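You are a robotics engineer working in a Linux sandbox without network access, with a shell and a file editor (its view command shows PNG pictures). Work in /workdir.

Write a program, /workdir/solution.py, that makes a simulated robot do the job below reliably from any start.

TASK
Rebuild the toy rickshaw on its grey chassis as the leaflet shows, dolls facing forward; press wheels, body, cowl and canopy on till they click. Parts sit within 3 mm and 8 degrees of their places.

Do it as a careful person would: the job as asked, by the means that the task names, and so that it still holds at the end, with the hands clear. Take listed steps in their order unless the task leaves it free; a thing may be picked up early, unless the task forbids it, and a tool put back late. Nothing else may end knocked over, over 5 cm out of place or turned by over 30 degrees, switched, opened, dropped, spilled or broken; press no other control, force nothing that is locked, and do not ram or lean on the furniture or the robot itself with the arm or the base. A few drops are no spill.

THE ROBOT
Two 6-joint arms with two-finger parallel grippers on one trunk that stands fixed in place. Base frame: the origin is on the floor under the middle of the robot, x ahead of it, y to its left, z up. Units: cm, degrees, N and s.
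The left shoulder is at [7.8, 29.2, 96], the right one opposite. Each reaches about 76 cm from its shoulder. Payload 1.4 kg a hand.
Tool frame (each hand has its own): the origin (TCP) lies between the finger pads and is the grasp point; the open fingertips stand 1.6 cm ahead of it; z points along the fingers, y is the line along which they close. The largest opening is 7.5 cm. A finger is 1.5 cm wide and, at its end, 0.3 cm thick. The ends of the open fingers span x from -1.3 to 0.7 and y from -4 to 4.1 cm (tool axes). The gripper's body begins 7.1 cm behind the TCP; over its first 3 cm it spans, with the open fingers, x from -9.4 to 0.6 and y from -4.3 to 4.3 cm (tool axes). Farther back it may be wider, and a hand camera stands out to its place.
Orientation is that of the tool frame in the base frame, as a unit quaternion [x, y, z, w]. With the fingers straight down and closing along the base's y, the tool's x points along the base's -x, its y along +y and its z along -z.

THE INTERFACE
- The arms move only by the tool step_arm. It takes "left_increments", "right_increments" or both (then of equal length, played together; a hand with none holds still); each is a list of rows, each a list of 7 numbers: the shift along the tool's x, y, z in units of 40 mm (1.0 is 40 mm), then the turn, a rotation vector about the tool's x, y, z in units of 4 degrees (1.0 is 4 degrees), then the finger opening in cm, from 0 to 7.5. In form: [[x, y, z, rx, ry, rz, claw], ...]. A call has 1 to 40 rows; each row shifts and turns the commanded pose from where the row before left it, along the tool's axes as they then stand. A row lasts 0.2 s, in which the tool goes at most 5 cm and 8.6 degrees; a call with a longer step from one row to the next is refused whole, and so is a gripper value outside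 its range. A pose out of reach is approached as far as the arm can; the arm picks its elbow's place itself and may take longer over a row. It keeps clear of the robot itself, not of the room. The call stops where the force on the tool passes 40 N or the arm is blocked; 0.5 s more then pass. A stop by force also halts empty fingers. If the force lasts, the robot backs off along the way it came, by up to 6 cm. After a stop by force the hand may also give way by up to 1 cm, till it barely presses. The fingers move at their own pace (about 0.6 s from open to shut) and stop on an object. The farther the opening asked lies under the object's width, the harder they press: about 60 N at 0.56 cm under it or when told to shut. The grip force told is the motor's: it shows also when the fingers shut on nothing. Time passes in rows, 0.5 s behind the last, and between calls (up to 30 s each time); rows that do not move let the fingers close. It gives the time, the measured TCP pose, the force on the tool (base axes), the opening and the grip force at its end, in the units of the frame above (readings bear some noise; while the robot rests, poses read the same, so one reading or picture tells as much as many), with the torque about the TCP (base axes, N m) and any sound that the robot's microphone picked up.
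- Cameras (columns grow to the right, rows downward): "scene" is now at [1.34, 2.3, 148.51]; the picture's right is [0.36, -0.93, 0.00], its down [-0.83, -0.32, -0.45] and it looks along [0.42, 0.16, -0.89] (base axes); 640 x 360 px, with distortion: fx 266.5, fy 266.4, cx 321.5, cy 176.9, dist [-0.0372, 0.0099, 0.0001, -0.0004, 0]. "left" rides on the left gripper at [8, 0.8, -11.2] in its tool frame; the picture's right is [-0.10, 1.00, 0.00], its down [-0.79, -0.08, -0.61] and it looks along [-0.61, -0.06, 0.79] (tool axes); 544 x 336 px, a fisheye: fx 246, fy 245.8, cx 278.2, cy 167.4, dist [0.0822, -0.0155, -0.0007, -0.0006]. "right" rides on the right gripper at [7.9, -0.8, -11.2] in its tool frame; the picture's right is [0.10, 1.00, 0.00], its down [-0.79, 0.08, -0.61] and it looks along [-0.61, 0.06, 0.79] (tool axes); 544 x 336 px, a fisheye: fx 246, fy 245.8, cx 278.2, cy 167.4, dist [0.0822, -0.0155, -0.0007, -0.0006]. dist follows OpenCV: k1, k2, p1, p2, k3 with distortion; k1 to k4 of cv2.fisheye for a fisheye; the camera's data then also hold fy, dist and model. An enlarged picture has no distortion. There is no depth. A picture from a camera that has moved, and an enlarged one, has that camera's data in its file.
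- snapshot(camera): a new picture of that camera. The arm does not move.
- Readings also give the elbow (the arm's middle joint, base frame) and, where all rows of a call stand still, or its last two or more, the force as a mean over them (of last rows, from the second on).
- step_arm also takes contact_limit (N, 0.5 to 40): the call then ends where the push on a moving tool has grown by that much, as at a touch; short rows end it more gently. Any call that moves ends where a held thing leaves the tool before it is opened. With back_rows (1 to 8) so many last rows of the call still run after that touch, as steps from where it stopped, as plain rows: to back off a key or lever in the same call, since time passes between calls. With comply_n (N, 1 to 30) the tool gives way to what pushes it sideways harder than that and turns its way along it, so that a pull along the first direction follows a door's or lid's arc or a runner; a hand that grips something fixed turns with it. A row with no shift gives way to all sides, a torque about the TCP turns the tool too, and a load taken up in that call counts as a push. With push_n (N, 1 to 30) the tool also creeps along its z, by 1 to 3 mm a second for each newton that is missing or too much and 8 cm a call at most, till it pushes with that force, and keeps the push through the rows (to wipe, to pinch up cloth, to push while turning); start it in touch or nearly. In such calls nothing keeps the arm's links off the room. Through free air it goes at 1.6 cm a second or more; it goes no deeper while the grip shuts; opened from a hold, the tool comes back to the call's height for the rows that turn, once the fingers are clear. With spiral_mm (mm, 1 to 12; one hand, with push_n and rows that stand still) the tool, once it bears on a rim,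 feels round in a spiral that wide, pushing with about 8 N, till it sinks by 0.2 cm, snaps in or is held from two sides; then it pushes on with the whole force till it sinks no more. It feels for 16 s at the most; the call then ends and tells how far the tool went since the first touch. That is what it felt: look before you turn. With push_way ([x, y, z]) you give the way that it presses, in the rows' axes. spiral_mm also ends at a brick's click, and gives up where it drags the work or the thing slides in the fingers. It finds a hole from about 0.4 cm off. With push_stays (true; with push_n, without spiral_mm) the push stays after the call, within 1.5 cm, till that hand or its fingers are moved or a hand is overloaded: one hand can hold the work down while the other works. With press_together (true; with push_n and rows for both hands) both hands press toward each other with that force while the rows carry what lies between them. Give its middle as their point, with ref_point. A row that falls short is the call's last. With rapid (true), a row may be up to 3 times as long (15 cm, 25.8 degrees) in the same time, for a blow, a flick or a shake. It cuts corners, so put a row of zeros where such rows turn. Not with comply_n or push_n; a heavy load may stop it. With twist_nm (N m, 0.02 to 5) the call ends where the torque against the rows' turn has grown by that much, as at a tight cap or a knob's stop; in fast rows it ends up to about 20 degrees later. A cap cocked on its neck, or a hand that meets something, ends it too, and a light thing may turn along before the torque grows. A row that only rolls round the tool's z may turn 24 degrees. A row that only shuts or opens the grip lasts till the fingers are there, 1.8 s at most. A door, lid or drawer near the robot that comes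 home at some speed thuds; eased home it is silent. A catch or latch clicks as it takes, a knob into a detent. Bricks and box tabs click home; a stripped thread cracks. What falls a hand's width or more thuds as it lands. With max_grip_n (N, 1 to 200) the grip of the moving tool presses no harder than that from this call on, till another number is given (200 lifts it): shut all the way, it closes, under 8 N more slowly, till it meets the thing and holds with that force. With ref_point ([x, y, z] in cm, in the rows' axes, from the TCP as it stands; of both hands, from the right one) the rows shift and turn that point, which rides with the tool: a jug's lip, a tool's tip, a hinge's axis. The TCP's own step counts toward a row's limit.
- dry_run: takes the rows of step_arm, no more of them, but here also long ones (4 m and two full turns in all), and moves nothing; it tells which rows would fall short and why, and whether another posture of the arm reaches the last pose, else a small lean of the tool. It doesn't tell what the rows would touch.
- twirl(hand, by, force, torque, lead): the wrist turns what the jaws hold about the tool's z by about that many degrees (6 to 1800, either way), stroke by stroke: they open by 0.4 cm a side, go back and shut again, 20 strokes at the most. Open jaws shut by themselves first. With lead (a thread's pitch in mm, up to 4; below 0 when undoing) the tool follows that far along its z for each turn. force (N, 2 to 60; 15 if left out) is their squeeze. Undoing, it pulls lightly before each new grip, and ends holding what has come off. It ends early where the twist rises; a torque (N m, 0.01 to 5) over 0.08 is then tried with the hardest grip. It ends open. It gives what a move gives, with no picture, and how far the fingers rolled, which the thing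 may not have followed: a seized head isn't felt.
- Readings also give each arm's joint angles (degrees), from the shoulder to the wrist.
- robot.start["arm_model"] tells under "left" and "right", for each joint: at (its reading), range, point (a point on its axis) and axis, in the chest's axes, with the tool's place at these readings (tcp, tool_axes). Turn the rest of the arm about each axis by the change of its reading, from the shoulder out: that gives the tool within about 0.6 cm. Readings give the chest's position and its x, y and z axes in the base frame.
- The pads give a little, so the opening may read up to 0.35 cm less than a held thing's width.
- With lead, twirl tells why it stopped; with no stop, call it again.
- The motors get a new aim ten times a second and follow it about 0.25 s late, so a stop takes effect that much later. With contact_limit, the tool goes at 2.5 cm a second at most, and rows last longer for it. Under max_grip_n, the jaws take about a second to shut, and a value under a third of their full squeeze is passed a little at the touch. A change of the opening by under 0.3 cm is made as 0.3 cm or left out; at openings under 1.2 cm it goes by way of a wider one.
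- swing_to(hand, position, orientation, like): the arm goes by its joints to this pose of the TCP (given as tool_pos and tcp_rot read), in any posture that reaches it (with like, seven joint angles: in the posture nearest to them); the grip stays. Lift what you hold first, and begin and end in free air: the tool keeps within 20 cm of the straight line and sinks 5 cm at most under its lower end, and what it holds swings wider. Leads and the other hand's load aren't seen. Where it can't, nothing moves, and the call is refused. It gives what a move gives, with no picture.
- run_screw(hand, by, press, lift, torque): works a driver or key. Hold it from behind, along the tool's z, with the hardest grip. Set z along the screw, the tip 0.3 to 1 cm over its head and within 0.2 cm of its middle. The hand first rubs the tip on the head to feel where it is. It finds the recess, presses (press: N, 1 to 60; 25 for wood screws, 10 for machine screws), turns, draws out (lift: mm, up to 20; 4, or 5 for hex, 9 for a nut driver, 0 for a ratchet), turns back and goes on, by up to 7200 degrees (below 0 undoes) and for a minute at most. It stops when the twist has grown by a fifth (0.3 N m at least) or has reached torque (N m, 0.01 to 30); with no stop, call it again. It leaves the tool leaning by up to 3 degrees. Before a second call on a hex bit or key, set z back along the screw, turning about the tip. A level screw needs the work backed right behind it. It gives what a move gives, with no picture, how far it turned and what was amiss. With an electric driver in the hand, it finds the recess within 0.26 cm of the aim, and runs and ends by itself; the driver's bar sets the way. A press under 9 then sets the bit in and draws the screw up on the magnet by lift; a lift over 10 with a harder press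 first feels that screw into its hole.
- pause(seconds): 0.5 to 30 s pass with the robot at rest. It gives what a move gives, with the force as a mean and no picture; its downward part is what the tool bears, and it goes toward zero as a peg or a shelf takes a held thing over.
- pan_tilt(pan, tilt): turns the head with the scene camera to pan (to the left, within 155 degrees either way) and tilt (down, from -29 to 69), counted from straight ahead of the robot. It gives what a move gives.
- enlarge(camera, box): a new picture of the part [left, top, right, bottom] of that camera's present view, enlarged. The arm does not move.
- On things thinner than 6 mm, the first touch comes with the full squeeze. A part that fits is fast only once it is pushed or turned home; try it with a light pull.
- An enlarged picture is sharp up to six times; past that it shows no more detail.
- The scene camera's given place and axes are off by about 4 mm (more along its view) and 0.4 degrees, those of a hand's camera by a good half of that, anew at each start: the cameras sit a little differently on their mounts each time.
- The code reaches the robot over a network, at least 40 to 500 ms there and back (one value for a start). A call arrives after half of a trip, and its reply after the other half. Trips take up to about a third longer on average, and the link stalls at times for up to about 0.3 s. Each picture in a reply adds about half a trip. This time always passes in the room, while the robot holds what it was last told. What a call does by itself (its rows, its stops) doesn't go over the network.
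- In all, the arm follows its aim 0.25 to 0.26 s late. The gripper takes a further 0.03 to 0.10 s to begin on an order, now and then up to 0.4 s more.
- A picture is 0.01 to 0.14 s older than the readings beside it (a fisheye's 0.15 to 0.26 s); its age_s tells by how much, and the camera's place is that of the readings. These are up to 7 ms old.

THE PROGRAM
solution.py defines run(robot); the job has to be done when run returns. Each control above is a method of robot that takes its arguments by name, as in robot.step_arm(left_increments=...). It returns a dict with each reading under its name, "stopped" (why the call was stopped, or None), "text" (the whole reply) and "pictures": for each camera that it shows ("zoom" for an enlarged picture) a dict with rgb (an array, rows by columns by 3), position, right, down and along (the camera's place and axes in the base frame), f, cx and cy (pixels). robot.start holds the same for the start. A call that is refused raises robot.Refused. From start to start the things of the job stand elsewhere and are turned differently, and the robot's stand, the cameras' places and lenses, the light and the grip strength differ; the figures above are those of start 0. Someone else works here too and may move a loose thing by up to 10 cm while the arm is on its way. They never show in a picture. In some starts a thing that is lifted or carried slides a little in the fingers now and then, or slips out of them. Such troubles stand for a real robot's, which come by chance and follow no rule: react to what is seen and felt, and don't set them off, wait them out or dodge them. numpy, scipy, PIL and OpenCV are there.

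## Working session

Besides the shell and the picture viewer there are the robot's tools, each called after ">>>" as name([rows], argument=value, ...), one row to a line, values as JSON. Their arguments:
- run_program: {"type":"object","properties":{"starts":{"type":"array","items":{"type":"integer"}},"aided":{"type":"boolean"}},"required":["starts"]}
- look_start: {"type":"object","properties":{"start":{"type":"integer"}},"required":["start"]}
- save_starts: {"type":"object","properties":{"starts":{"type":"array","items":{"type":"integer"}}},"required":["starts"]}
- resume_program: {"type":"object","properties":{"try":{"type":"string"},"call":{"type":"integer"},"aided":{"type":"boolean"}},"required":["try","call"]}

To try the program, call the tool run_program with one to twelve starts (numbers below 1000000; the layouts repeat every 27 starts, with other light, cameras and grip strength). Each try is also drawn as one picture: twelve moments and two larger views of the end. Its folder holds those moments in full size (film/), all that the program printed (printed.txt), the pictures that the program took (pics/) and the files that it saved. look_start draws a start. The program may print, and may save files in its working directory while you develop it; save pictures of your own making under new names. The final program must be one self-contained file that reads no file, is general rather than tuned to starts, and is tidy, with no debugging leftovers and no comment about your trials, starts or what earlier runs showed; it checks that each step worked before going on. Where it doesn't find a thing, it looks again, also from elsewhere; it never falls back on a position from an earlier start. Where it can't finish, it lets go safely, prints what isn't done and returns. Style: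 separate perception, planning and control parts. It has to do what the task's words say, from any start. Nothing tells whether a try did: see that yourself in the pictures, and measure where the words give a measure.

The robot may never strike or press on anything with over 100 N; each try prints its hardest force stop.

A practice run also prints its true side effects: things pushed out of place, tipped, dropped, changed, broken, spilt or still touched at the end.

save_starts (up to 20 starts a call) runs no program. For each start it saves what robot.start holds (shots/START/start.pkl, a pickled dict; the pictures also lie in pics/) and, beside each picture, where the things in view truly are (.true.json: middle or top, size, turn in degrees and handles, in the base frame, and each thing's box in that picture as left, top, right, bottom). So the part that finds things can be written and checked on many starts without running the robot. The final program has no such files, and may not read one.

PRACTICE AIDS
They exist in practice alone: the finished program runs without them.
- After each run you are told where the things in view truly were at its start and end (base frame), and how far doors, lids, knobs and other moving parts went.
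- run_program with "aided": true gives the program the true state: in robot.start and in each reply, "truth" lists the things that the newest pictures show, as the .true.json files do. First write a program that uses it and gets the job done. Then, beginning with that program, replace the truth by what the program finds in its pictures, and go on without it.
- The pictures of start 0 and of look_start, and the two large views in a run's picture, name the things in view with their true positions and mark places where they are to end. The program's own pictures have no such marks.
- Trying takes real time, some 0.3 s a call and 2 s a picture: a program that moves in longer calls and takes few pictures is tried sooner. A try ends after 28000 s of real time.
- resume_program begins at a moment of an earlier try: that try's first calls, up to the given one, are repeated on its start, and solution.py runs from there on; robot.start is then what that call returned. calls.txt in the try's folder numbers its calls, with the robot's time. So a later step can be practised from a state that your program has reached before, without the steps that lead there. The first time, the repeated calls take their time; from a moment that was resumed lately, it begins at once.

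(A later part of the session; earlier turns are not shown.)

```bash
cd /workdir && cat src/parts.py src/kin.py
```

```text
import functools
from shapes import *


def peg(x, y, low, top, colour):
    return lathe([(0.29, low), (0.29, top - 0.15), (0.18, top)], colour, (x, y, 0), sides=12)


def stub(x, inner, outer):
    return lathe([(0.25, inner), (0.25, outer - 0.12), (0.16, outer)], "steel", (x, 0, 0.7), "y", 12, 0.3)


def bevelled(x, y, z, colour, bevel=0.15):
    """A key that narrows at its top."""
    return Solid([*box(x, y, (z[0], z[1] - bevel), colour).points,
                  *box((x[0] + bevel, x[1] - bevel), y - bevel, z, colour).points], colour)


def arch(x, z, inner, outer, y, colour):
    angles = np.radians(np.linspace(25, 155, 7))
    return [slab([(x + r * np.cos(a), z + r * np.sin(a)) for a in pair for r in (inner, outer)], y, colour)
            for pair in zip(angles, angles[1:])]


def dome(radius, low, colour, at, axis="z", rings=7, sides=20, trust=1.0):
    """The part of a ball that lies more than `low` beyond its middle."""
    angles = np.linspace(np.arcsin(low / radius), 1.53, rings)
    return lathe(zip(radius * np.cos(angles), radius * np.sin(angles)), colour, at, axis, sides, trust)


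HEAD = (0, 0, 3.235)


def doll(colour):
    return Shape([lathe([(0.86, 0), (0.89, 0.3), (0.89, 1.8), (0.67, 2.3), (0.3, 2.55)], colour, sides=24),
                  dome(0.825, -0.8, "skin", HEAD, rings=12), dome(0.85, 0.41, "hair", HEAD, rings=5),
                  dome(0.845, -0.16, "hair", HEAD, "x").moved(turn("z", 180)),
                  *mirrored(dome(0.107, -0.09, "hair", (0.72, 0.28, 3.3), "x", 4, 6, 0.5))],
                 across(1.2, 1.78, 0) + across(0.5, 1.78, 10) + across(HEAD[2], 1.66, 12), round_=True)


def across(height, width, cost):
    """Pinches from all sides of something round."""
    return [((0, 0, height), (np.cos(a), np.sin(a), 0), width, cost) for a in np.radians(range(0, 180, 30))]


STUDS = [bevelled((8.5, 9.27), 0.84, (1.2, 1.93), "grey"),
         *mirrored(*(peg(x, 1.3, 1.2, 2, "grey") for x in (3.52, 12.01)))]
CHASSIS = Shape([
    box((0, 12.9), 2.5, (0, 1.2), "grey", 0.03), box((12.9, 15.5), 0.365, (0.02, 1.2), "black"),
    box((-0.28, 0), 2.38, (0.28, 0.81), "black"), *mirrored(stub(2.82, 2.5, 3.3), stub(14.73, 0.365, 1.19)), *STUDS],
    [((x, 0, 0.6), "y", 5.0, abs(x - 7.5) / 4) for x in (1.0, 4.8, 6.0, 7.2, 8.6, 10.2, 11.6)],
    flip=(shift(z=1.2) @ turn("x", 180), Shape(STUDS)))
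WHEEL = Shape([lathe([(1.55, 0), (1.7, 0.22), (1.7, 0.87), (1.55, 1.02)], "black", sides=32),
               lathe([(1.1, 0.9), (1.1, 1.025)], "hub", sides=24, trust=0.5),
               lathe([(0.3, -0.005), (0.3, 0.1)], "hole", sides=12, trust=0.7)],
              across(0.55, 3.4, 0), alike=0, round_=True)
BODY = Shape([
    box(3.5, 2.5, (0, 0.9), "black"), box((-3.5, -3.14), 2.5, (0.9, 3.2), "black"),
    box((3.15, 3.5), 2.5, (0.9, 2.4), "black"), box((-3.76, -3.5), 2.76, (2.45, 2.7), "black"),
    box((-0.09, 0.21), 0.8, (0.9, 1.5), "black"), box((-3.53, -3.5), 1.02, (1.04, 1.79), "yellow"),
    *mirrored(slab([(-3.5, 0.9), (-3.5, 3.2), (0.81, 3.2), (1.41, 2.0), (1.41, 0.9)], (2.14, 2.5), "black"),
              slab([(1.41, 0.9), (1.41, 1.37), (3.15, 2.4), (3.5, 2.4), (3.5, 0.9)], (2.14, 2.5), "black"),
              box((-3.5, 0.6), (2.5, 2.76), (2.45, 2.7), "black"),
              *arch(-0.7, -0.485, 2.02, 2.24, (2.5, 3.71), "black"),
              box((-3.56, -3.5), (1.4, 2.25), (1.15, 2.0), "red"))],
    [((-0.3, 0, 2.57), "y", 5.52, 0), ((2.7, 0, 0.9), "y", 5.0, 2), ((3.325, 0, 1.8), "x", 0.35, 3),
     ((-3.2, 1.9, 1.6), "z", 3.2, 4), ((-3.2, -1.9, 1.6), "z", 3.2, 4)])
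COWL = Shape([
    box((-1.5, 0.9), 2.5, (0, 2.68), "black"), lathe([(0.29, 2.66), (0.29, 2.685)], "hole", (-0.9, 0, 0), sides=12),
    *mirrored(lathe([(0.425, 0.9), (0.34, 1.03), (0.13, 1.09)], "lamp", (0, 2.01, 1.975), "x", 12)),
    slab([(0.9, 1.48), (0.9, 1.77), (2.53, 1.87), (3.72, 1.57), (4.19, 1.18)], 1.59, "orange")],
    [((-0.2, 0, 1.6), "y", 5.0, 0), ((-0.3, 0, 2.3), "x", 2.4, 2),
     *(((-0.3, y, 1.34), "z", 2.68, 2) for y in (-1.7, 0, 1.7))])
SEAT = Shape([box(1.2, 1.49, (0, 1.99), "brown", 0.08), box((-1.49, -1.11), 1.49, (0.92, 3.2), "brown", 0.12),
              peg(0, 0, 1.99, 2.79, "brown")],
             [((-0.1, 0, 1.4), "y", 2.98, 0), ((-0.15, 0, 1.5), "x", 2.69, 1), ((-1.3, 0, 2.7), "x", 0.38, 3)])
BENCH = Shape([box((-1.83, 1.06), 2.05, (0, 1.3), "red", 0.16), box((-1.83, -1.12), 2.05, (1.27, 4.03), "red", 0.22),
               peg(0, 0, 1.3, 2.09, "red")],
              [((-1.475, 0, 3.2), "y", 4.1, 0), ((-0.4, 0, 0.65), "y", 4.1, 0.5), ((-1.475, 0, 3.2), "x", 0.71, 0.5),
               ((0, 1.3, 0.65), "z", 1.3, 2), ((0, -1.3, 0.65), "z", 1.3, 2)])
HANDLEBAR = Shape(
    [lathe([(0.15, -0.9), (0.245, -0.77), (0.245, 0)], "steel", sides=12, trust=0.5),
     lathe([(0.495, 0), (0.495, 1.21)], "lead"), lathe([(0.317, -1.8), (0.317, 1.8)], "lead", (0, 0, 1.51), "y")],
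    [*(((x, 0, 1.5), "y", 3.4, 0.5 + 5 * abs(x)) for x in (-0.15, 0, 0.15)), ((0, 0, 1.5), "x", 0.62, 1.5),
     ((0, 0, 0.65), "x", 0.98, 0), ((0, 0, 0.55), "y", 0.98, 1.5), ((0, 0, 0.45), "z", 2.7, 3),
     *(((0, y, 1.5), "z", 0.62, abs(y)) for y in (-1.5, -1.15, 1.15, 1.5))], alike=2)
DRIVER, PASSENGER = doll("green"), doll("pink")
QUARTER = np.radians(np.linspace(0, 90, 6))


def roof_rib(x, low, top):
    return [(x, side * y, z) for side in (-1, 1)
            for y, z in [(2.85, low), *zip(1.98 + 0.87 * np.cos(QUARTER), top - 0.69 + 0.69 * np.sin(QUARTER))]]


def screen_frame(low, top, y):
    return slab([(6.63 - 0.095 * z - back, z) for z in (low, top) for back in (0, 0.54)], y, "orange")


CANOPY = Shape([
    Solid([*(p for a in QUARTER for p in roof_rib(-5.05 - 1.59 * np.cos(a), 4, 4.42 + 1.19 * np.sin(a))),
           *roof_rib(-2.55, 4, 5.61)], "orange"),
    Solid([*roof_rib(-2.55, 4.86, 5.61), *roof_rib(4.9, 4.86, 5.61), *roof_rib(6.17, 4.75, 5.42)], "orange"),
    box((-6.64, -6.35), 2.6, (0, 4), "orange"), box((-6.66, -6.64), 1.4, (2.17, 3.57), "lead"),
    slab([(6.35 - 0.107 * z - back, z) for z in (0.67, 4.52) for back in (0, 0.05)], 2.13, "clear", trust=0),
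    screen_frame(0, 0.67, 2.13), screen_frame(4.52, 5, 2.13), bevelled((-2.65, -0.85), 0.4, (5.61, 6.4), "orange"),
    *mirrored(box((-6.64, -2.55), (2.6, 2.85), (0, 4), "orange"), screen_frame(0, 5, (2.13, 2.5)))],
    [((-1.0, 0, 4.85), "y", 5.65, 1.5), ((-3.2, 0, 4.0), "y", 5.65, 0), ((2.5, 0, 4.85), "y", 5.65, 3.6),
     ((-1.75, 0, 6.0), "x", 1.8, 2.5), ((-1.75, 0, 6.0), "y", 0.8, 2.5),
     *(((-4.3, y, 2.8), "z", 5.61, 3) for y in (-1.7, 1.7))])
SUITCASE = Shape([box(1.9, 1.3, (0, 1.59), "blue", 0.1), box((1.24, 1.58), 1.315, (0.06, 1.62), "strap"),
                  box((-1.58, -1.24), 1.315, (0.06, 1.62), "strap")],
                 [*(((0, 0, z), axis, width, cost) for axis, width in (("y", 2.6), ("x", 3.8))
                    for z, cost in ((0.85, 0), (1.38, 4))),
                  ((0, 0, 0.795), "z", 1.59, 1)], alike=2)
BLOCK = Shape([box(0.9, 0.9, (0, 1.2), "wood")], alike=4)
PAGE = shift(z=0.2) @ turn("y", 30)
LEAFLET = Shape([slab([(0, 0), (19.3, 0), (15.1, 26.5), (0, 0.2)], 21, "paper")], spacing=1.0, lines=drawn(
    -1, *(apply(PAGE, [(0, -20, z), (0, 20, z)]) for z in (-0.16, 0.72, 9.56, 18.32, 27.12)),
    *(apply(PAGE, [(0, y, 1), (0, y, 27)]) for y in (-20.24, -10.16, 0, 10.16, 20.24))),
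    prints=[(colour, apply(PAGE, [(0, y, z) for y, z in spots])) for colour, spots in (
        ("blue", [(5.1, 5.4), (-3.9, 7.9), (-13.3, 4.5), (1.1, 8.6)]),
        ("orange", [(15.6, 6.4), (-5.8, 6.8), (-1.9, 6), (-7.6, 3), (-11.3, 4.5), (-16, 4.5), (-19, 4.6),
                    (14.7, 13.7)]),
        ("black", [(16.3, 14.3), (-13.5, 23.3), (-2.5, 3.6), (8.7, 20.2), (3.8, 23.4), (-8.8, 21.8)]))])
TRAY_FLOOR = 0.4
TRAY = Shape([
    box(15.4, 10.9, (0, TRAY_FLOOR), "clear", trust=0), *mirrored(box(15.5, (10.6, 11), (0, 1.55), "table")),
    box((15.1, 15.5), 11, (0, 1.55), "table"), box((-15.5, -15.1), 11, (0, 1.55), "table")],
    alike=2, spacing=1.0, lines=drawn(1, *([(-14, y, 1.5), (14, y, 1.5)] for y in (-10.8, 10.8)),
                                      *([(x, -9.5, 1.5), (x, 9.5, 1.5)] for x in (-15.3, 15.3))))

BASE_PLATE = Shape([box((-20, 18), 38, (78, 86.5), "black", trust=0)])
UNSEEN = Shape([box((20, 120), 100, (0, 12), "black", trust=0), box((52, 120), 100, (0, 30), "black", trust=0),
                *mirrored(box((0, 120), (58, 100), (0, 80), "black", trust=0))])
WALL = Shape([box((0, 60), 150, (0, 80), "black", trust=0)])
MAST = Shape([box((-12, 0), 4, (86, 150), "black", trust=0)])

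FINGER_SECTIONS = [  # z; then x and the inner and outer y of the front edge; then those of the back edge
    (1.52, 0.5, 0, 0.05, -0.25, 0.05, 0.1), (1.3, 0.65, 0, 0.25, -0.54, 0, 0.27), (0, 0.68, 0, 0.44, -1.7, 0, 0.49),
    (-1.5, 0.66, 0, 0.73, -3.06, 0.08, 0.76), (-3, 0.67, 0.16, 1.34, -4.39, 0.17, 1.41),
    (-4.5, 0.66, 0.21, 1.97, -6.18, 0.32, 1.66), (-6.2, 0.66, 0.43, 2.58, -9.14, 0.3, 1.5)]


@functools.lru_cache(maxsize=64)
def gripper(width):
    """The hand at an opening, in the tool frame."""
    rings = [[(xf, width / 2 + a, z), (xf, width / 2 + b, z), (xb, width / 2 + c, z), (xb, width / 2 + d, z)]
             for z, xf, a, b, xb, c, d in FINGER_SECTIONS]
    pieces = [Solid(a + b, "finger", trust=float(a[0][2] > -2)) for a, b in zip(rings, rings[1:])]
    return Shape([*mirrored(*pieces), box((-9.4, 0.7), 5.5, (-10, -6.2), "finger", trust=0)], spacing=0.3)
import numpy as np
from geo import *

JOINTS = [0, 1, 3, 4, 5, 6]
MOST_BEND = 133  # an elbow that is bent farther brings the hand against the arm
JOINT_GIVE = np.array([0.17, 0.14, 0.16, 3.9, 3.9, 7])  # degrees by which each joint yields to a N m


class Chain:
    """The kinematics of one arm, as its motors read it. Joint angles are in degrees; stacks are welcome."""

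    def __init__(self, start, side):
        model = start["arm_model"][side]
        chest = pose(start["chest position"], orthonormal(np.array(start["chest axes"]).T))
        self.home = np.array(model["at"])[JOINTS]
        self.limits = np.array(model["range"])[JOINTS]
        self.limits[2, 1] = min(self.limits[2, 1], MOST_BEND)
        self.points = apply(chest, np.array(model["point"])[JOINTS])
        self.axes = unit(np.array(model["axis"])[JOINTS] @ chest[:3, :3].T)
        self.tool = chest @ pose(model["tcp"], orthonormal(np.array(model["tool_axes"]).T))
        self.base = self.points[0]
        wrist = self.points[5] + self.axes[5] * (self.axes[5] @ (self.points[4] - self.points[5]))
        self.wrist_in_tool = apply(inv(self.tool), wrist)
        self.outward = unit((wrist - self.base) * [1, 1, 0])
        self.sideways = np.cross(UP, self.outward)
        plane = [(p - self.base) @ self.outward + 1j * p[2] for p in (*self.points[1:4], wrist)]
        self.shoulder, self.links = plane[0], np.diff(plane)
        self.signs = np.sign([self.axes[0][2], *(-self.axes[1:4] @ self.sideways)])

    def forward(self, q):
        """The tool's pose, and a point on each joint's axis and its direction."""
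        turns = rot(self.axes * np.radians(q - self.home)[..., None])
        steps = pose(self.points - np.einsum("...kij,kj->...ki", turns, self.points), turns)
        for joint in range(1, 6):
            steps[..., joint, :, :] = steps[..., joint - 1, :, :] @ steps[..., joint, :, :]
        points, axes = (np.einsum("...kij,kj->...ki", steps[..., :3, :3], v) for v in (self.points, self.axes))
        return steps[..., 5, :, :] @ self.tool, points + steps[..., :3, 3], axes

    def pose(self, q):
        return self.forward(q)[0]

    def inverse(self, target):
        """The elbow-up joint angles of a pose, whatever the joints' ranges; out of reach, the arm is straight."""
        wrist = apply(target, self.wrist_in_tool) - self.base * [1, 1, 0]
        swing = np.radians(heading(wrist) - heading(self.outward))
        axes = rot(-swing[..., None] * UP) @ target[..., :3, :3]
        last = np.exp(1j * np.arctan2(axes[..., 2, 2], axes[..., 2] @ self.outward))
        upper, fore, hand = np.abs(self.links)
        span = norm(wrist[..., :2]) + 1j * wrist[..., 2] - last * hand - self.shoulder
        length = np.clip(abs(span), abs(upper - fore) + 0.01, upper + fore - 0.01)
        span *= length / abs(span)
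        lift = np.arccos((upper ** 2 + length ** 2 - fore ** 2) / (2 * upper * length))
        elbow = span / length * upper * np.exp(1j * lift)
        pitches = np.angle(np.stack([elbow, span - elbow, last], -1) / self.links)
        turns = [swing, *np.moveaxis(np.diff(pitches, prepend=0), -1, 0)]
        turns = [angle * sign for angle, sign in zip(turns, self.signs)]
        axes = rot(self.sideways * pitches[..., 2:]) @ axes
        for joint, column in ((4, 2), (5, 0)):
            first, now = self.tool[:3, column], axes[..., column]
            turns.append(np.arctan2(now @ np.cross(self.axes[joint], first), now @ first))
            axes = rot(-self.axes[joint] * turns[-1][..., None]) @ axes
        middle = self.limits.mean(1)
        return middle + wrap(self.home + np.degrees(np.stack(turns, -1)) - middle)

    def leeway(self, q):
        """How many degrees the nearest joint is from its end. A nearly straight elbow counts as an end, and so does
        a wrist that is nearly locked."""
        bend = np.degrees(np.angle(self.links[0] / self.links[1])) - self.signs[2] * (q[..., 2] - self.home[2])
        ends = np.minimum(q - self.limits[:, 0], self.limits[:, 1] - q) - [0, 0, 0, 0, 12, 0]
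        return np.minimum(ends.min(-1), (bend * abs(bend) - 16 ** 2) / 75)

    def strained(self, q, force):
        """The joint angles that have to be commanded for the tool to push with a force."""
        t, points, axes = self.forward(q)
        return q + JOINT_GIVE * np.sum(np.cross(axes, t[..., None, :3, 3] - points) * force[..., None, :], -1) / 100

    def weight_torques(self, q):
        """Roughly what the arm's own weight puts on each joint, in N m."""
        t, points, axes = self.forward(q)
        places = [points[1], points[1:3].mean(0), points[2:4].mean(0), points[4], points[5], apply(t, (-4, 0, -10))]
        levers = np.triu(np.tile([0, 14, 10, 4.5, 4, 7.5], (6, 1)))[..., None] * (places - points[:, None])
        return np.sum(np.cross(UP, levers.sum(1)) * axes, 1) / 100
```

```bash
cd /workdir && sed -n 1,290p src/plan.py
```

```text
import functools
from collections import namedtuple
import numpy as np
from scipy.spatial import cKDTree
from scipy.spatial.distance import cdist
from geo import *
from parts import *


def _hand_spheres():
    """Spheres (x, y, z, radius) in the tool frame that stand for the shut hand, and how each moves as it opens."""
    sections, rows = np.array(FINGER_SECTIONS)[::-1], []
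    for z in (1.48, 1.25, 0.95, 0.6, 0.2, -0.25, -0.8, -1.4, -2.1, -2.9, -3.8, -4.8, -5.9):
        xf, a, b, xb, c, d = (np.interp(z, sections[:, 0], column) for column in sections.T[1:])
        for s in np.linspace(0, 1, 4 if z > 0.9 else 6):
            inner, outer = a + s * (c - a), b + s * (d - b)
            radius = (outer - inner) / 2
            x = xf - 0.7 * radius + s * (xb - xf + 1.4 * radius)
            rows += [(x, side * (inner + radius), z, radius - 0.03 * min(z, 0), side / 2) for side in (-1, 1)]
    rows += [(x, y, -7.9, 1.9, 0) for x in np.linspace(-8.2, -0.5, 4) for y in np.linspace(-4.2, 4.2, 5)]
    rows += [(x, 0, -12.2, 1.5, 0) for x in (0, 2, 4, 6)]
    rows = np.array([*rows, (8.75, 0, -12.2, 3.0, 0), (-4.4, 0, -12.5, 4.0, 0), (-4.4, 0, -17, 5.0, 0)])
    return rows[:, :4], np.outer(rows[:, 4], (0, 1, 0, 0))


HAND, OPENING = _hand_spheres()
SIGHT_LINE = np.linspace((1.2, 0, -0.4, 0.25), (6.4, 0, -8.7, 0.25), 10)  # from the fingertips to the hand's camera
FINGERTIP = np.array([0.25, 0, 1.52])


def moved(t, spheres):
    points = apply(t, spheres[..., :3])
    return np.concatenate([points, np.broadcast_to(spheres[..., 3:], (*points.shape[:-1], 1))], -1)


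def hand_spheres(tools, width):
    return moved(tools, HAND + np.multiply.outer(width, OPENING))


def arm_spheres(hand, tools, joints, width, load=None):
    """Spheres in the room for an arm with its hand and the spheres that ride in it."""
    axes = hand.chain.forward(joints)[1]
    links = np.stack([axes[..., a, :] + s * (axes[..., a + 1, :] - axes[..., a, :])
                      for a in (1, 2) for s in (0.25, 0.5, 0.75, 1)], -2)
    links = np.concatenate([links, np.full_like(links[..., :1], 5.5)], -1)
    return np.concatenate([hand_spheres(tools, width), links, *([] if load is None else [moved(tools, load)])], -2)


def lowest(spheres):
    return (spheres[..., 2] - spheres[..., 3]).min(-1)


def gap_between(spheres, others):
    """The gap between each of some sets of spheres and one other set."""
    flat = spheres.reshape(-1, 4)
    gaps = np.full(len(flat), 9.0)
    low, high = others[:, :3].min(0) - 13, others[:, :3].max(0) + 13
    near = np.all((flat[:, :3] > low) & (flat[:, :3] < high), 1)
    gaps[near] = (cdist(flat[near, :3], others[:, :3]) - others[:, 3]).min(1) - flat[near, 3]
    return gaps.reshape(spheres.shape[:-1]).min(-1)


def in_batches(function, tools, widths):
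    widths = np.broadcast_to(widths, len(tools))
    return np.concatenate([[], *(function(tools[i:i + 100], widths[i:i + 100]) for i in range(0, len(tools), 100))])


def penalty(room, ample, least):
    """The cost of having so much room: none if it is ample, endless under the least."""
    return np.where(room < least, np.inf, 4 * np.clip((ample - room) / (ample - least), 0, 1) ** 2)


def reach_cost(hand, tools, *others):
    """How awkward it is for a hand to reach tool poses, and with each the poses that go with it."""
    return penalty(np.min([hand.solve(t)[1] for t in (tools, *others)], 0), 20, 3)


class Room:
    """What a hand has to keep clear of, as things stand now; with `alone`, the other arm is thought away."""

    def __init__(self, hand, ignore=(), alone=False):
        rig, mate = hand.rig, hand.rig.other(hand)
        self.hand, self.level = hand, rig.level
        self.placed = [(thing.shape, thing.pose) for thing in rig.things if thing.found and thing not in ignore
                       and thing.holder is not hand and not (alone and thing.holder)]
        self.placed += [(BASE_PLATE, np.eye(4)), (MAST, np.eye(4)), *rig.fences]
        self.mate = None if alone else arm_spheres(mate, mate.tool.pose, mate.joints, mate.width)
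        self.load = hand.load_spheres()

    def gaps(self, tools, width, load=None, table=True):
        """The least clearance of the arm at each pose, up to 2 cm."""
        return self.clearances(tools, width, load, table).min(0)

    def clearances(self, tools, width, load=None, table=True):
        """How far the arm is at each pose from the things, and from the other arm."""
        spheres = arm_spheres(self.hand, tools, self.hand.solve(tools)[0], width, load)
        flat = spheres[..., :3].reshape(-1, 3)
        low, high = flat.min(0), flat.max(0)
        gaps = [shape.gap(t, spheres) for shape, t in self.placed
                if norm(apply(t, shape.middle) - np.clip(apply(t, shape.middle), low, high)) < shape.reach + 7]
        gaps.append(np.minimum(lowest(spheres) - self.level + (0 if table else 0.7), 2))
        return np.array([np.min(gaps, 0), gaps[-1] + 9 if self.mate is None else gap_between(spheres, self.mate)])

    def crowding(self, costs, tools, widths):
        """Adds to the finite costs of grasping at tool poses what the nearness of things costs."""
        costs, open_ = costs.copy(), np.flatnonzero(np.isfinite(costs))
        gaps = functools.partial(self.gaps, table=False)
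        tight = in_batches(gaps, tools[open_], widths[open_] + TIGHT)
        spare, roomy = tight.copy(), (tight > 0.02) & (tight < 1)
        spare[roomy] = np.minimum(tight[roomy], in_batches(gaps, tools[open_[roomy]], widths[open_[roomy]] + SPARE))
        nearness = np.minimum(penalty(spare, 0.7, 0.02), 3 + penalty(tight, 0.7, -0.03))
        costs[open_] += nearness + 3 * self.is_blind(tools[open_])
        return costs

    def is_blind(self, tools):
        """At which poses something stands between the camera and the fingertips."""
        return np.any([shape.gap(t, moved(tools, SIGHT_LINE), 0.1) < 0 for shape, t in self.placed], 0)

    def opening(self, tool, width):
        """How wide the fingers may open about something of this width."""
        return min(7.5, width + np.clip(SPARE + 2 * self.gaps(tool, width + SPARE, table=False) - 0.4, TIGHT, SPARE))

    def route(self, goal, width, berth=None, margin=1.5):
        """Poses that lead to `goal` by a margin clear of everything, and by a berth of the other arm; or None."""
        hand, berth = self.hand, berth or self.hand.rig.berth
        start, (end, leeway) = hand.joints, hand.solve(goal)
        if leeway < 0:
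            return None
        ends = hand.chain.pose(np.array([start, end]))
        tight, low = self.clearances(ends, width, self.load), self.heights(ends, width)
        for vias in self._detours(start, end):
            corners = [start, *vias, end]
            legs = [np.linspace(a, b, 2 + int(np.abs(b - a) @ [1, 1, 0.8, 0.5, 0.4, 0.3] / 3))[1:]
                    for a, b in zip(corners, corners[1:])]
            poses = hand.chain.pose(np.vstack(legs))
            away = cdist(poses[:, :3, 3], ends[:, :3, 3]) + angle_between(poses[:, None], ends) / 20
            needs = np.minimum([[margin], [berth]], np.min(tight[:, None] - 0.1 + 0.2 * away, 2))
            cruising = np.minimum(5, np.min(low - 2 + 0.5 * cdist(poses[:, :2, 3], ends[:, :2, 3]), 1))
            clear = (np.all(self.clearances(poses[::step], width, self.load) >= needs[:, ::step]) for step in (6, 1))
            if np.all(self.heights(poses, width) > cruising) and all(clear):
                return [*poses[:-1], goal]
        return None

    def way_out(self, width):
        """Poses that lead by small steps to where there is more room; none if there is enough here."""
        steps, way = np.stack(np.meshgrid(*[(0, -0.7, 0.7)] * 3), -1).reshape(-1, 3), [self.hand.tool.pose]
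        for _ in range(10):
            tools = pose(steps) @ way[-1]
            room = [1, 0.5] @ np.minimum(self.clearances(tools, width, self.load), [[1.6], [4]])
            best = np.argmax(room - 0.02 * norm(steps) - 9 * (self.hand.solve(tools)[1] < 1))
            if best == 0:
                break
            way.append(tools[best])
        return way[1:]

    def heights(self, tools, width):
        """How far the hand and its load are over the table."""
        spheres = [hand_spheres(tools, width), *([] if self.load is None else [moved(tools, self.load)])]
        return lowest(np.concatenate(spheres, -2)) - self.level

    def raised(self, joints, height):
        """Joint angles with the tool higher up, and nearer to the shoulder where it has to be."""
        t = self.hand.chain.pose(joints)
        inward = unit((self.hand.chain.base - t[:3, 3]) * [1, 1, 0])
        found, leeway = self.hand.solve(pose(np.outer([0, 2, 5, 9, 14], inward) + height * UP) @ t)
        return found[np.argmax(leeway > 1)] if leeway.max() > 1 else joints

    def drawn_back(self, joints, distance):
        found, leeway = self.hand.solve(self.hand.chain.pose(joints) @ shift(z=-distance))
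        return found if leeway > 1 else joints

    def _detours(self, start, end):
        yield []
        for way in (3, 7, 14):
            for aside in (self.raised, self.drawn_back):
                first, last = aside(start, way), aside(end, way)
                yield from ([first], [last], [first, last])
        random = np.random.default_rng(0)
        for _ in range(80):
            first, last = (random.choice([self.raised, self.drawn_back])(q, random.uniform(2, 14))
                           for q in (start, end))
            middle = first + (last - first) * random.uniform(0, 1, 6) + random.normal(0, 1, 6) * [15, 0, 0, 0, 10, 20]
            middle = self.raised(middle + [0, -random.uniform(0, 30), 0, 0, 0, 0], random.uniform(0, 8))
            if self.hand.chain.leeway(middle) > 2:
                yield [first, middle, last]


Grasps = namedtuple("Grasps", "pose width cost")  # tool poses in a thing's frame, with what belongs to each
SPARE, TIGHT = 1.0, 0.45  # by how much the fingers open wider than what they take, with room and without
PAD_GIVE = 0.09  # by how much the opening reads less than what is gripped
PAD_POINTS = [  # x and z of the points of the pads that may hold a thing, and what that costs
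    (0.25, 1.34, 5.0), (0.27, 1.22, 2.0), (-0.1, 1.22, 2.5), (0, 1.05, 1.0), (-0.12, 0.62, 0.3), (-0.25, 0.17, 0.0)]


@functools.lru_cache(maxsize=32)
def grasps_of(shape):
    """Every way to close the fingers on a shape's pinches without touching it elsewhere."""
    poses, widths, costs = [], [], []
    for middle, axis, width, cost in shape.pinches:
        for sign in (1, -1):
            closing = sign * direction(axis)
            first = pose(middle, frame_along(-UP if abs(closing[2]) < 0.5 else (1, 0, 0), closing))
            for x, z, shallowness in PAD_POINTS:
                poses += list(first @ turn("y", np.arange(0, 360, 9)) @ shift(-x, 0, -z))
                widths += [width] * 40
                costs += [cost + shallowness] * 40
    poses, widths, costs = np.array(poses), np.array(widths), np.array(costs)
    free = in_batches(lambda tools, width: shape.gap(np.eye(4), hand_spheres(tools, width + 0.4)), poses, widths) > 0.05
    return Grasps(poses[free], widths[free], costs[free])


def present_grasp(thing):
    """The grasp in which a thing is held. It can be kept, but not be taken anew."""
    return Grasps(inv(thing.local)[None], np.array([thing.holder.width + PAD_GIVE]), np.array([np.inf]))


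def lean(tools):
    """By how many degrees tools point away from straight down."""
    return angle_to(tools[..., :3, 2], -UP)


def visit_costs(hand, shape, grasps, places):
    """For each place and grasp, how awkward it is to have the hand there. At all places the shape lies alike."""
    support = apply(places[0], shape.corners)[:, 2].min()
    least = np.where(np.isfinite(grasps.cost), 0.04, -0.15)
    clear = np.flatnonzero(lowest(hand_spheres(places[0] @ grasps.pose, grasps.width + SPARE)) > support + least)
    costs = np.full((len(places), len(grasps.pose)), np.inf)
    for row, place in zip(costs, places):
        tools = place @ grasps.pose[clear]
        row[clear] = reach_cost(hand, tools, tools @ shift(z=-3), shift(z=2.5) @ tools) + (lean(tools) / 40) ** 2
    return costs


Step = namedtuple("Step", "kind hand grasp width place")


class Ways:
    """Finds the cheapest chain of takes, puts and handovers that ends in a grasp fit for a purpose.
    `purpose(hand, grasps)` gives each grasp's cost for it. A state is a hand together with a grasp."""

    PUT, PASS = 6.0, 16.0

    def __init__(self, rig, thing, purpose, hands):
        self.rig, self.thing, self.hands = rig, thing, hands
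        self.spin, self.holder = thing.free_spin(), thing.holder
        self.grasps = grasps_of(thing.shape)._replace(pose=self.spin @ grasps_of(thing.shape).pose)
        if self.holder:
            self.grasps = Grasps(*map(np.concatenate, zip(self.grasps, present_grasp(thing))))
        self.count = len(self.grasps.pose)
        self.grip_costs = np.concatenate([self.grasps.cost + thing.misses(hand, self.grasps.pose) for hand in hands])
        self.end_costs = np.concatenate([purpose(hand, self.grasps) for hand in hands])
        self.rooms = [Room(hand, thing.members, alone=True) for hand in hands]
        self.places, self.place_costs = np.zeros((0, 4, 4)), np.zeros(0)
        self.visits = np.zeros((0, len(self.grip_costs)))
        self.handy, self.passes, self.checked = [], None, set()
        if self.holder:
            self.start = np.full(len(self.grip_costs), np.inf)
            self.start[(hands.index(self.holder) + 1) * self.count - 1] = 0
        else:
            self.start = self._crowded(thing.pose, self._visits(thing.pose[None])[0]) + self.grip_costs

    def next_step(self):
        """What to do now; None if there is no way. A thing that lies on the vehicle is taken in any way it can be."""
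        stages = (None, self.PUT + 3), (self._add_places, self.PASS + 12), (self._add_passes, np.inf)
        for widen, good_enough in stages:
            if widen:
                widen()
            cost, states, vias = self._cheapest()
            while cost < good_enough and not self._confirm(states, vias):
                cost, states, vias = self._cheapest()
            if cost < good_enough:
                if not self.holder or not vias:
                    return self._step("keep" if self.holder else "take", states[0])
                if vias[0] >= 0:
                    return self._step("put", states[0], self.places[vias[0]])
                return self._step("pass", states[1], self._meeting(*states[:2]))
        astray = not self.holder and self.thing.parent is not self.rig.table
        return self._step("take", self.start.argmin()) if astray and np.isfinite(self.start.min()) else None

    def _step(self, kind, state, place=None):
        hand, grasp = divmod(state, self.count)
        return Step(kind, self.hands[hand], self.grasps.pose[grasp], self.grasps.width[grasp], place)

    def _visits(self, places):
        return np.hstack([visit_costs(hand, self.thing.shape, self.grasps, places) for hand in self.hands])

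    def _crowded(self, place, costs):
        return np.concatenate([room.crowding(part, place @ self.grasps.pose, self.grasps.width)
                               for room, part in zip(self.rooms, costs.reshape(len(self.hands), -1))])
```

```bash
cd /workdir && sed -n 290,546p src/plan.py
```

```text
    def _add_places(self):
        for rest, steadiness in self.thing.shape.rests:
            places, costs = free_places(self.rig, self.thing, rest @ inv(self.spin)) if steadiness >= 8 else ([], [])
            if len(places):
                self.places, self.visits = np.r_[self.places, places], np.r_[self.visits, self._visits(places)]
                self.place_costs = np.r_[self.place_costs, costs + self.PUT + penalty(steadiness, 18, 8) / 2]

    def _add_passes(self):
        if len(self.hands) == 2:
            firm, present = np.flatnonzero(self.grasps.cost < 3.5), np.flatnonzero(np.isinf(self.grasps.cost))
            self.handy = np.union1d(np.random.default_rng(0).permutation(firm)[:500], present)
            along = self.grasps.pose[self.handy, :3, 2]
            self.passes = np.where(along @ along.T < 0.3, self.PASS, np.inf)

    def _cheapest(self):
        """The cost, the states, and between them the places (-1 for a handover) of the best way, as far as known."""
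        costs, trail, best, everyone = self.start, [], (np.inf, [], []), np.arange(len(self.start))
        for _ in range(4):
            states, vias = [int(np.argmin(costs + self.end_costs))], []
            if (costs + self.end_costs)[states[0]] < best[0]:
                cost = (costs + self.end_costs)[states[0]]
                for before, via in trail[::-1]:
                    states, vias = [int(before[states[0]]), *states], [int(via[states[0]]), *vias]
                best = cost, states, vias
            if not len(self.places) or costs.min() + self.PUT >= best[0]:
                break
            putting = self.visits + costs
            taking = self.visits + (putting.min(1) + self.place_costs)[:, None]
            via = taking.argmin(0)
            before, reached = putting.argmin(1)[via], taking[via, everyone]
            for giver in range(2 if len(self.handy) else 0):
                givers, takers = self.handy + giver * self.count, self.handy + (1 - giver) * self.count
                passing = self.passes + costs[givers, None]
                better = passing.min(0) < reached[takers]
                takers = takers[better]
                reached[takers], via[takers] = passing.min(0)[better], -1
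                before[takers] = givers[passing.argmin(0)[better]]
            costs = reached + self.grip_costs
            trail.append((before, via))
        return best

    def _confirm(self, states, vias):
        """Looks closer at the first leg that was only thought to be free; tells whether all of them were known."""
        for giver, taker, via in zip(states, states[1:], vias):
            if via >= 0:
                if via not in self.checked:
                    self.checked.add(via)
                    self.visits[via] = self._crowded(self.places[via], self.visits[via])
                    return False
                continue
            pair = np.searchsorted(self.handy, [giver % self.count, taker % self.count])
            for grasp in pair:
                if (grasp,) not in self.checked:
                    self.checked.add((grasp,))
                    open_ = np.flatnonzero(np.isfinite(self.passes[grasp]))
                    poses, widths, _ = (column[self.handy] for column in self.grasps)
                    mates = hand_spheres(poses[open_], widths[open_] + 0.5)
                    gaps = gripper(round(widths[grasp] + 0.4, 1)).gap(poses[grasp], mates)
                    self.passes[grasp, open_] = self.passes[open_, grasp] = self.PASS + 2 * penalty(gaps, 0.9, 0.15)
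                    return False
            if self._meeting(giver, taker) is None:
                self.passes[tuple(pair)] = np.inf
                return False
        return True

    def _meeting(self, *states):
        middle = pose(self.thing.shape.middle)
        sides = [(step.hand, inv(middle) @ step.grasp, step.width + SPARE)
                 for step in (self._step(None, s) for s in states)]
        found = meeting(self.rig, *sides, 180, self.thing.shape.reach)
        return None if found is None else found[1] @ inv(middle)


def meeting(rig, first, second, slant, reach, push=0):
    """A place over the table where two hands can work on one thing, and its cost. Each side is a hand, its tool's
    pose in the frame that is sought, and its opening. That frame's z slants by so many degrees at most.
    Along it the first hand is to push against the second with so many newtons."""
    random, count = np.random.default_rng(0), 12000
    turns = turn("z", random.uniform(0, 360, count))
    turns = turns @ turn("x", np.degrees(np.arccos(random.uniform(np.cos(np.radians(slant)), 1, count))))
    turns = turns @ turn("z", random.uniform(0, 360, count))
    offsets = random.uniform((-4, -10, 3), (12, 10, 24), (count, 3))
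    frames = pose(rig.site[:3, 3] + offsets) @ turns
    costs = offsets[:, 2] / 4 + norm(offsets[:, :2]) / 8 + 2 * (angle_to(frames[:, :3, 2], UP) / slant) ** 2
    for (hand, tool, _), force in ((first, push), (second, -push)):
        frames, costs = frames[np.isfinite(costs)], costs[np.isfinite(costs)]
        joints, leeway = hand.solve(frames @ tool)
        strained = hand.chain.leeway(hand.chain.strained(joints, force * frames[:, :3, 2]))
        leeway = np.minimum(leeway, hand.solve(frames @ tool @ shift(z=-4))[1])
        costs = costs + 2 * penalty(leeway, 25, 7) + 0.6 * np.maximum(6 - strained, 0)
    order = np.argsort(costs)[:min(120, np.isfinite(costs).sum())]
    ball = np.array([[0, 0, 0, reach]])
    for batch in (order[start:start + 15] for start in range(0, len(order), 15)):
        gaps = [Room(hand, alone=True).gaps(frames[batch] @ tool, width, moved(inv(tool), ball))
                for hand, tool, width in (first, second)]
        for index in batch[np.min(gaps, 0) > 1.8]:
            arms = [arm_spheres(hand, frames[index] @ tool, hand.solve(frames[index] @ tool)[0], width)
                    for hand, tool, width in (first, second)]
            if min(gap_between(a[a[:, 3] > 1.4], b) for a, b in (arms, arms[::-1])) > 0.8:
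                return costs[index], frames[index]
    return None


SIGHTS = np.array([turn("z", azimuth) @ turn("y", 90 + dip) for dip in (12, 24, 36, 50, 65, 85)
                   for azimuth in range(0, 360, 15 if dip < 60 else 40)])


def viewpoints(hand, point, wish, distances, room, berth):
    """Free poses of the tool from which its camera sees a point past the fingers, the best first.
    `wish(directions)` tells what each direction of sight costs; the later distances cost more."""
    sights, axes = SIGHTS[:, :3, 2], (SIGHTS @ (turn("z", np.arange(0, 360, 24)) @ turn("y", 21))[:, None])[..., :3, :3]
    tools = pose(point - np.multiply.outer(distances, sights)[:, None] - axes @ hand.camera.local[:3, 3], axes)
    joints, leeway = hand.solve(tools)
    costs = wish(sights) + penalty(leeway, 15, 3) + np.abs(joints - hand.joints) @ [1, 1, 0.7, 0.5, 0.5, 0.3] / 80
    costs += penalty(tools[..., 0, 3] - hand.chain.base[0], 20, 10)
    costs, tools = (costs + 1.2 * np.arange(len(distances))[:, None, None]).ravel(), tools.reshape(-1, 4, 4)
    order = np.argsort(costs)[:min(4000, np.isfinite(costs).sum())]
    for batch in (order[start:start + 40] for start in range(0, len(order), 40)):
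        yield from tools[batch[np.all(room.clearances(tools[batch], hand.width, room.load).T > (1.7, berth), 1)]]


def poke(hand, thing, point, way):
    """The cost and the best pose for the shut fingers to stand before a point of a thing and push it by a way."""
    along, room, random = unit(way), Room(hand, [thing], alone=True), np.random.default_rng(0)
    axes = (turn("z", random.uniform(0, 360, 9000)) @ turn("y", random.uniform(100, 175, 9000))
            @ turn("z", random.uniform(0, 360, 9000)))
    axes = axes[np.abs(axes[:, :3, 2] @ along - 0.2) < 0.6]
    tips = point + 0.3 * unit(np.cross(along, np.cross(axes[:, :3, 2], along))) - 0.5 * along
    tools = pose(tips) @ axes @ shift(*-FINGERTIP)
    costs = reach_cost(hand, tools, tools @ shift(z=-4)) + 2 * (axes[:, :3, 2] @ along) ** 2
    tools, costs = tools[np.isfinite(costs)], costs[np.isfinite(costs)]
    for _ in range(4):
        gaps = in_batches(lambda some, width: thing.shape.gap(thing.pose, hand_spheres(some, width)), tools, 0.0)
        tools = pose(np.outer(np.minimum(gaps - 0.2, 0), along)) @ tools
    costs[gaps < 0.15] = np.inf
    for stage in (tools, pose(way + 0.2 * along) @ tools, tools @ shift(z=-2), tools @ shift(z=-4)):
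        open_ = np.flatnonzero(np.isfinite(costs))
        gaps = in_batches(room.gaps, stage[open_], 0.0)
        costs[open_] += penalty(gaps, 0.8, 0.12) + 0.75 * room.is_blind(tools[open_])
    return min(zip(costs, tools), key=lambda option: option[0], default=(np.inf, None))


def hidden(points, sights, placed):
    """For each direction of sight, the share of some points that shapes at their poses would hide."""
    lines = points[:, None] - np.multiply.outer(np.arange(1.0, 14, 0.7), sights).transpose(1, 0, 2)[:, None]
    lines = np.concatenate([lines, np.full_like(lines[..., :1], 0.2)], -1)
    return np.mean(np.min([np.ones(lines.shape[:2]), *(shape.gap(t, lines, 0.1) for shape, t in placed)], 0) < 0, 1)


def likeliest_aim(misses):
    """By how much a seat most likely lies beside where it is seen, given the places at which a part has missed it."""
    spots = np.stack(np.meshgrid(*[np.linspace(-0.4, 0.4, 33)] * 2), -1).reshape(-1, 2)
    hits = np.exp(-(cdist(spots, np.vstack([spots, *misses])) / 0.13) ** 2)
    odds = np.exp(-0.5 * (norm(spots) / 0.15) ** 2) * np.prod(1 - 0.85 * hits[:, len(spots):], 1)
    return spots[np.argmax(odds @ hits[:, :len(spots)])]


GROUND = np.stack(np.meshgrid(np.arange(14.0, 100), np.arange(-65.0, 95), indexing="ij"), -1)


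def on_ground(chart, points):
    """Looks points up in a chart that has a value for each point of the ground."""
    cells = np.clip(np.rint(points[..., :2] - GROUND[0, 0]).astype(int), 0, np.array(chart.shape) - 1)
    return chart[cells[..., 0], cells[..., 1]]


def free_room(rig, ignore):
    """Charts of how far the table's edge or the nearest thing is, and of where a tray is."""
    points = np.dstack([GROUND, np.full(rig.ground.shape, rig.level)])
    room, on_tray = rig.ground, np.zeros(rig.ground.shape, bool)
    for thing in rig.things:
        if thing.found and not thing.holder and thing not in ignore:
            if thing.shape.reach < 15:
                gaps = cKDTree(apply(thing.pose, thing.shape.skin[:, :3])[:, :2]).query(GROUND)[0] - 0.5
            else:
                middle, high = thing.shape.middle, thing.shape.high
                beyond = (np.abs(apply(inv(thing.pose), points) - middle) - (high - middle))[..., :2]
                gaps = norm(np.maximum(beyond, 0))
                if thing.shape is TRAY:
                    on_tray |= gaps == 0
                    gaps = np.maximum(gaps, -beyond.max(-1) - 0.8)
            room = np.minimum(room, gaps)
    return room, on_tray


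def distances_out(rig, points):
    """How far points lie from each arm's base, along the table."""
    return np.array([norm((points - hand.chain.base)[..., :2]) for hand in rig.hands])


def free_frames(rig, thing, size, trays):
    """Level frames on the table or a tray, by spot and heading, and the room about a footprint of this half size."""
    room, on_tray = free_room(rig, thing.members)
    spots = GROUND[(room > size.min() + 1) & (trays | ~on_tray)]
    spots = np.column_stack([spots, rig.level + TRAY_FLOOR * on_ground(on_tray, spots)])
    spots = spots[distances_out(rig, spots).min(0) < 56]
    frames = pose(spots)[:, None] @ turn("z", np.arange(0, 360, 20))
    footprint = np.stack(np.meshgrid(*(np.linspace(-s, s, int(s / 1.3) + 2) for s in size), 0), -1).reshape(-1, 3)
    return frames, on_ground(room, apply(frames, footprint)).min(-1)


def free_places(rig, thing, rest):
    """Where a thing can be laid in a rest, and the costs: for each heading, a place for both hands and one for each."""
    frames, room = free_frames(rig, thing, np.abs(apply(rest, thing.shape.corners)[:, :2]).max(0), True)
    stretch = np.maximum(np.abs(distances_out(rig, frames[..., :3, 3]) - 40) - 4, 0) / 3
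    costs = penalty(room, 5, 1.2) + norm((frames - rig.site)[..., :3, 3]) / 30
    best = np.zeros(costs.shape, bool)
    for each in (*stretch, stretch.max(0)) if len(frames) else ():
        best[(costs + each).argmin(0), np.arange(costs.shape[1])] = True
    best &= np.isfinite(costs)
    return frames[best] @ rest, costs[best]


def dropping_spot(hand, thing):
    """The handiest pose of the tool that has the fingertips on the table, with room for a thing all round; or None."""
    frames, room = free_frames(hand.rig, thing, np.full(2, thing.shape.reach), False)
    tools = (frames @ turn("y", 180) @ shift(*-FINGERTIP)).reshape(-1, 4, 4)
    costs = (penalty(room.ravel(), 8, -2) + reach_cost(hand, tools, shift(z=2 * thing.shape.reach) @ tools)
             + apart(tools, hand.tool.pose) / 20)
    return tools[costs.argmin()] if np.isfinite(costs).any() else None


def sites(rig, chassis):
    """Level poses on the bare table for the middle of the vehicle, some for each heading, and their costs.
    It is best for each arm to have one of its sides."""
    frames, room = free_frames(rig, chassis, np.array([8.2, 3.7]), False)
    distances = distances_out(rig, frames[..., :3, 3])
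    costs = 2 * penalty(room, 7, 1.5) + (np.maximum(distances - 46, 0) + np.maximum(34 - distances, 0)).sum(0) / 2
    best = np.isfinite(costs) & (np.argsort(np.argsort(costs, 0), 0) < 8)
    return frames[best], costs[best] + 12 * frames[best][:, 1, 0] ** 2


def lying_odds(rig, lost, ground, placed):
    """How likely it is for each point of the ground that one of some lost things lies there."""
    odds = (0.05 if 0 < len(lost) < 3 else 0.6) * (rig.ground > -2) * (distances_out(rig, ground).min(0) < 58)
    for thing in lost:
        if thing.parent is not None:
            odds += 2 * np.exp(-0.5 * (norm(ground - thing.middle * [1, 1, 0] - rig.level * UP) / 9) ** 2)
    balls = np.dstack([ground, np.zeros(odds.shape)])[:, :, None]
    for shape, t in placed:
        odds += (shape is TRAY) * np.all(np.abs(apply(inv(t), ground)[..., :2]) < TRAY.high[:2] + 5, -1)
    for shape, t in placed:
        odds *= shape.gap(t, balls) > 0
    return odds


def bounds(rig, points, brinks):
    """From points that are known to be over the table, and its front edge if that was seen: a chart of how far inside
    its edge each point of the ground is at least, and fences before what may stand beside and behind."""
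    frame = max(brinks, key=lambda brink: -apply(inv(brink), points.mean(0))[0], default=np.eye(4))
    low, high = (function(apply(inv(frame), points)[:, :2], 0) for function in (np.min, np.max))
    low[0] = min(low[0], 2.5) if brinks else low[0]
    ground = (GROUND - frame[:2, 3]) @ frame[:2, :2]
    left, right, back = max(points[:, 1].max() + 9, 58), min(points[:, 1].min() - 9, -58), points[:, 0].max() + 12
    fences = [shift(y=left) @ turn("z", 90), shift(y=right) @ turn("z", -90), shift(back, 0, -68)]
    return np.minimum(ground - low, high - ground).min(-1) + 1.5, [(WALL, rig.table.pose @ fence) for fence in fences]
```

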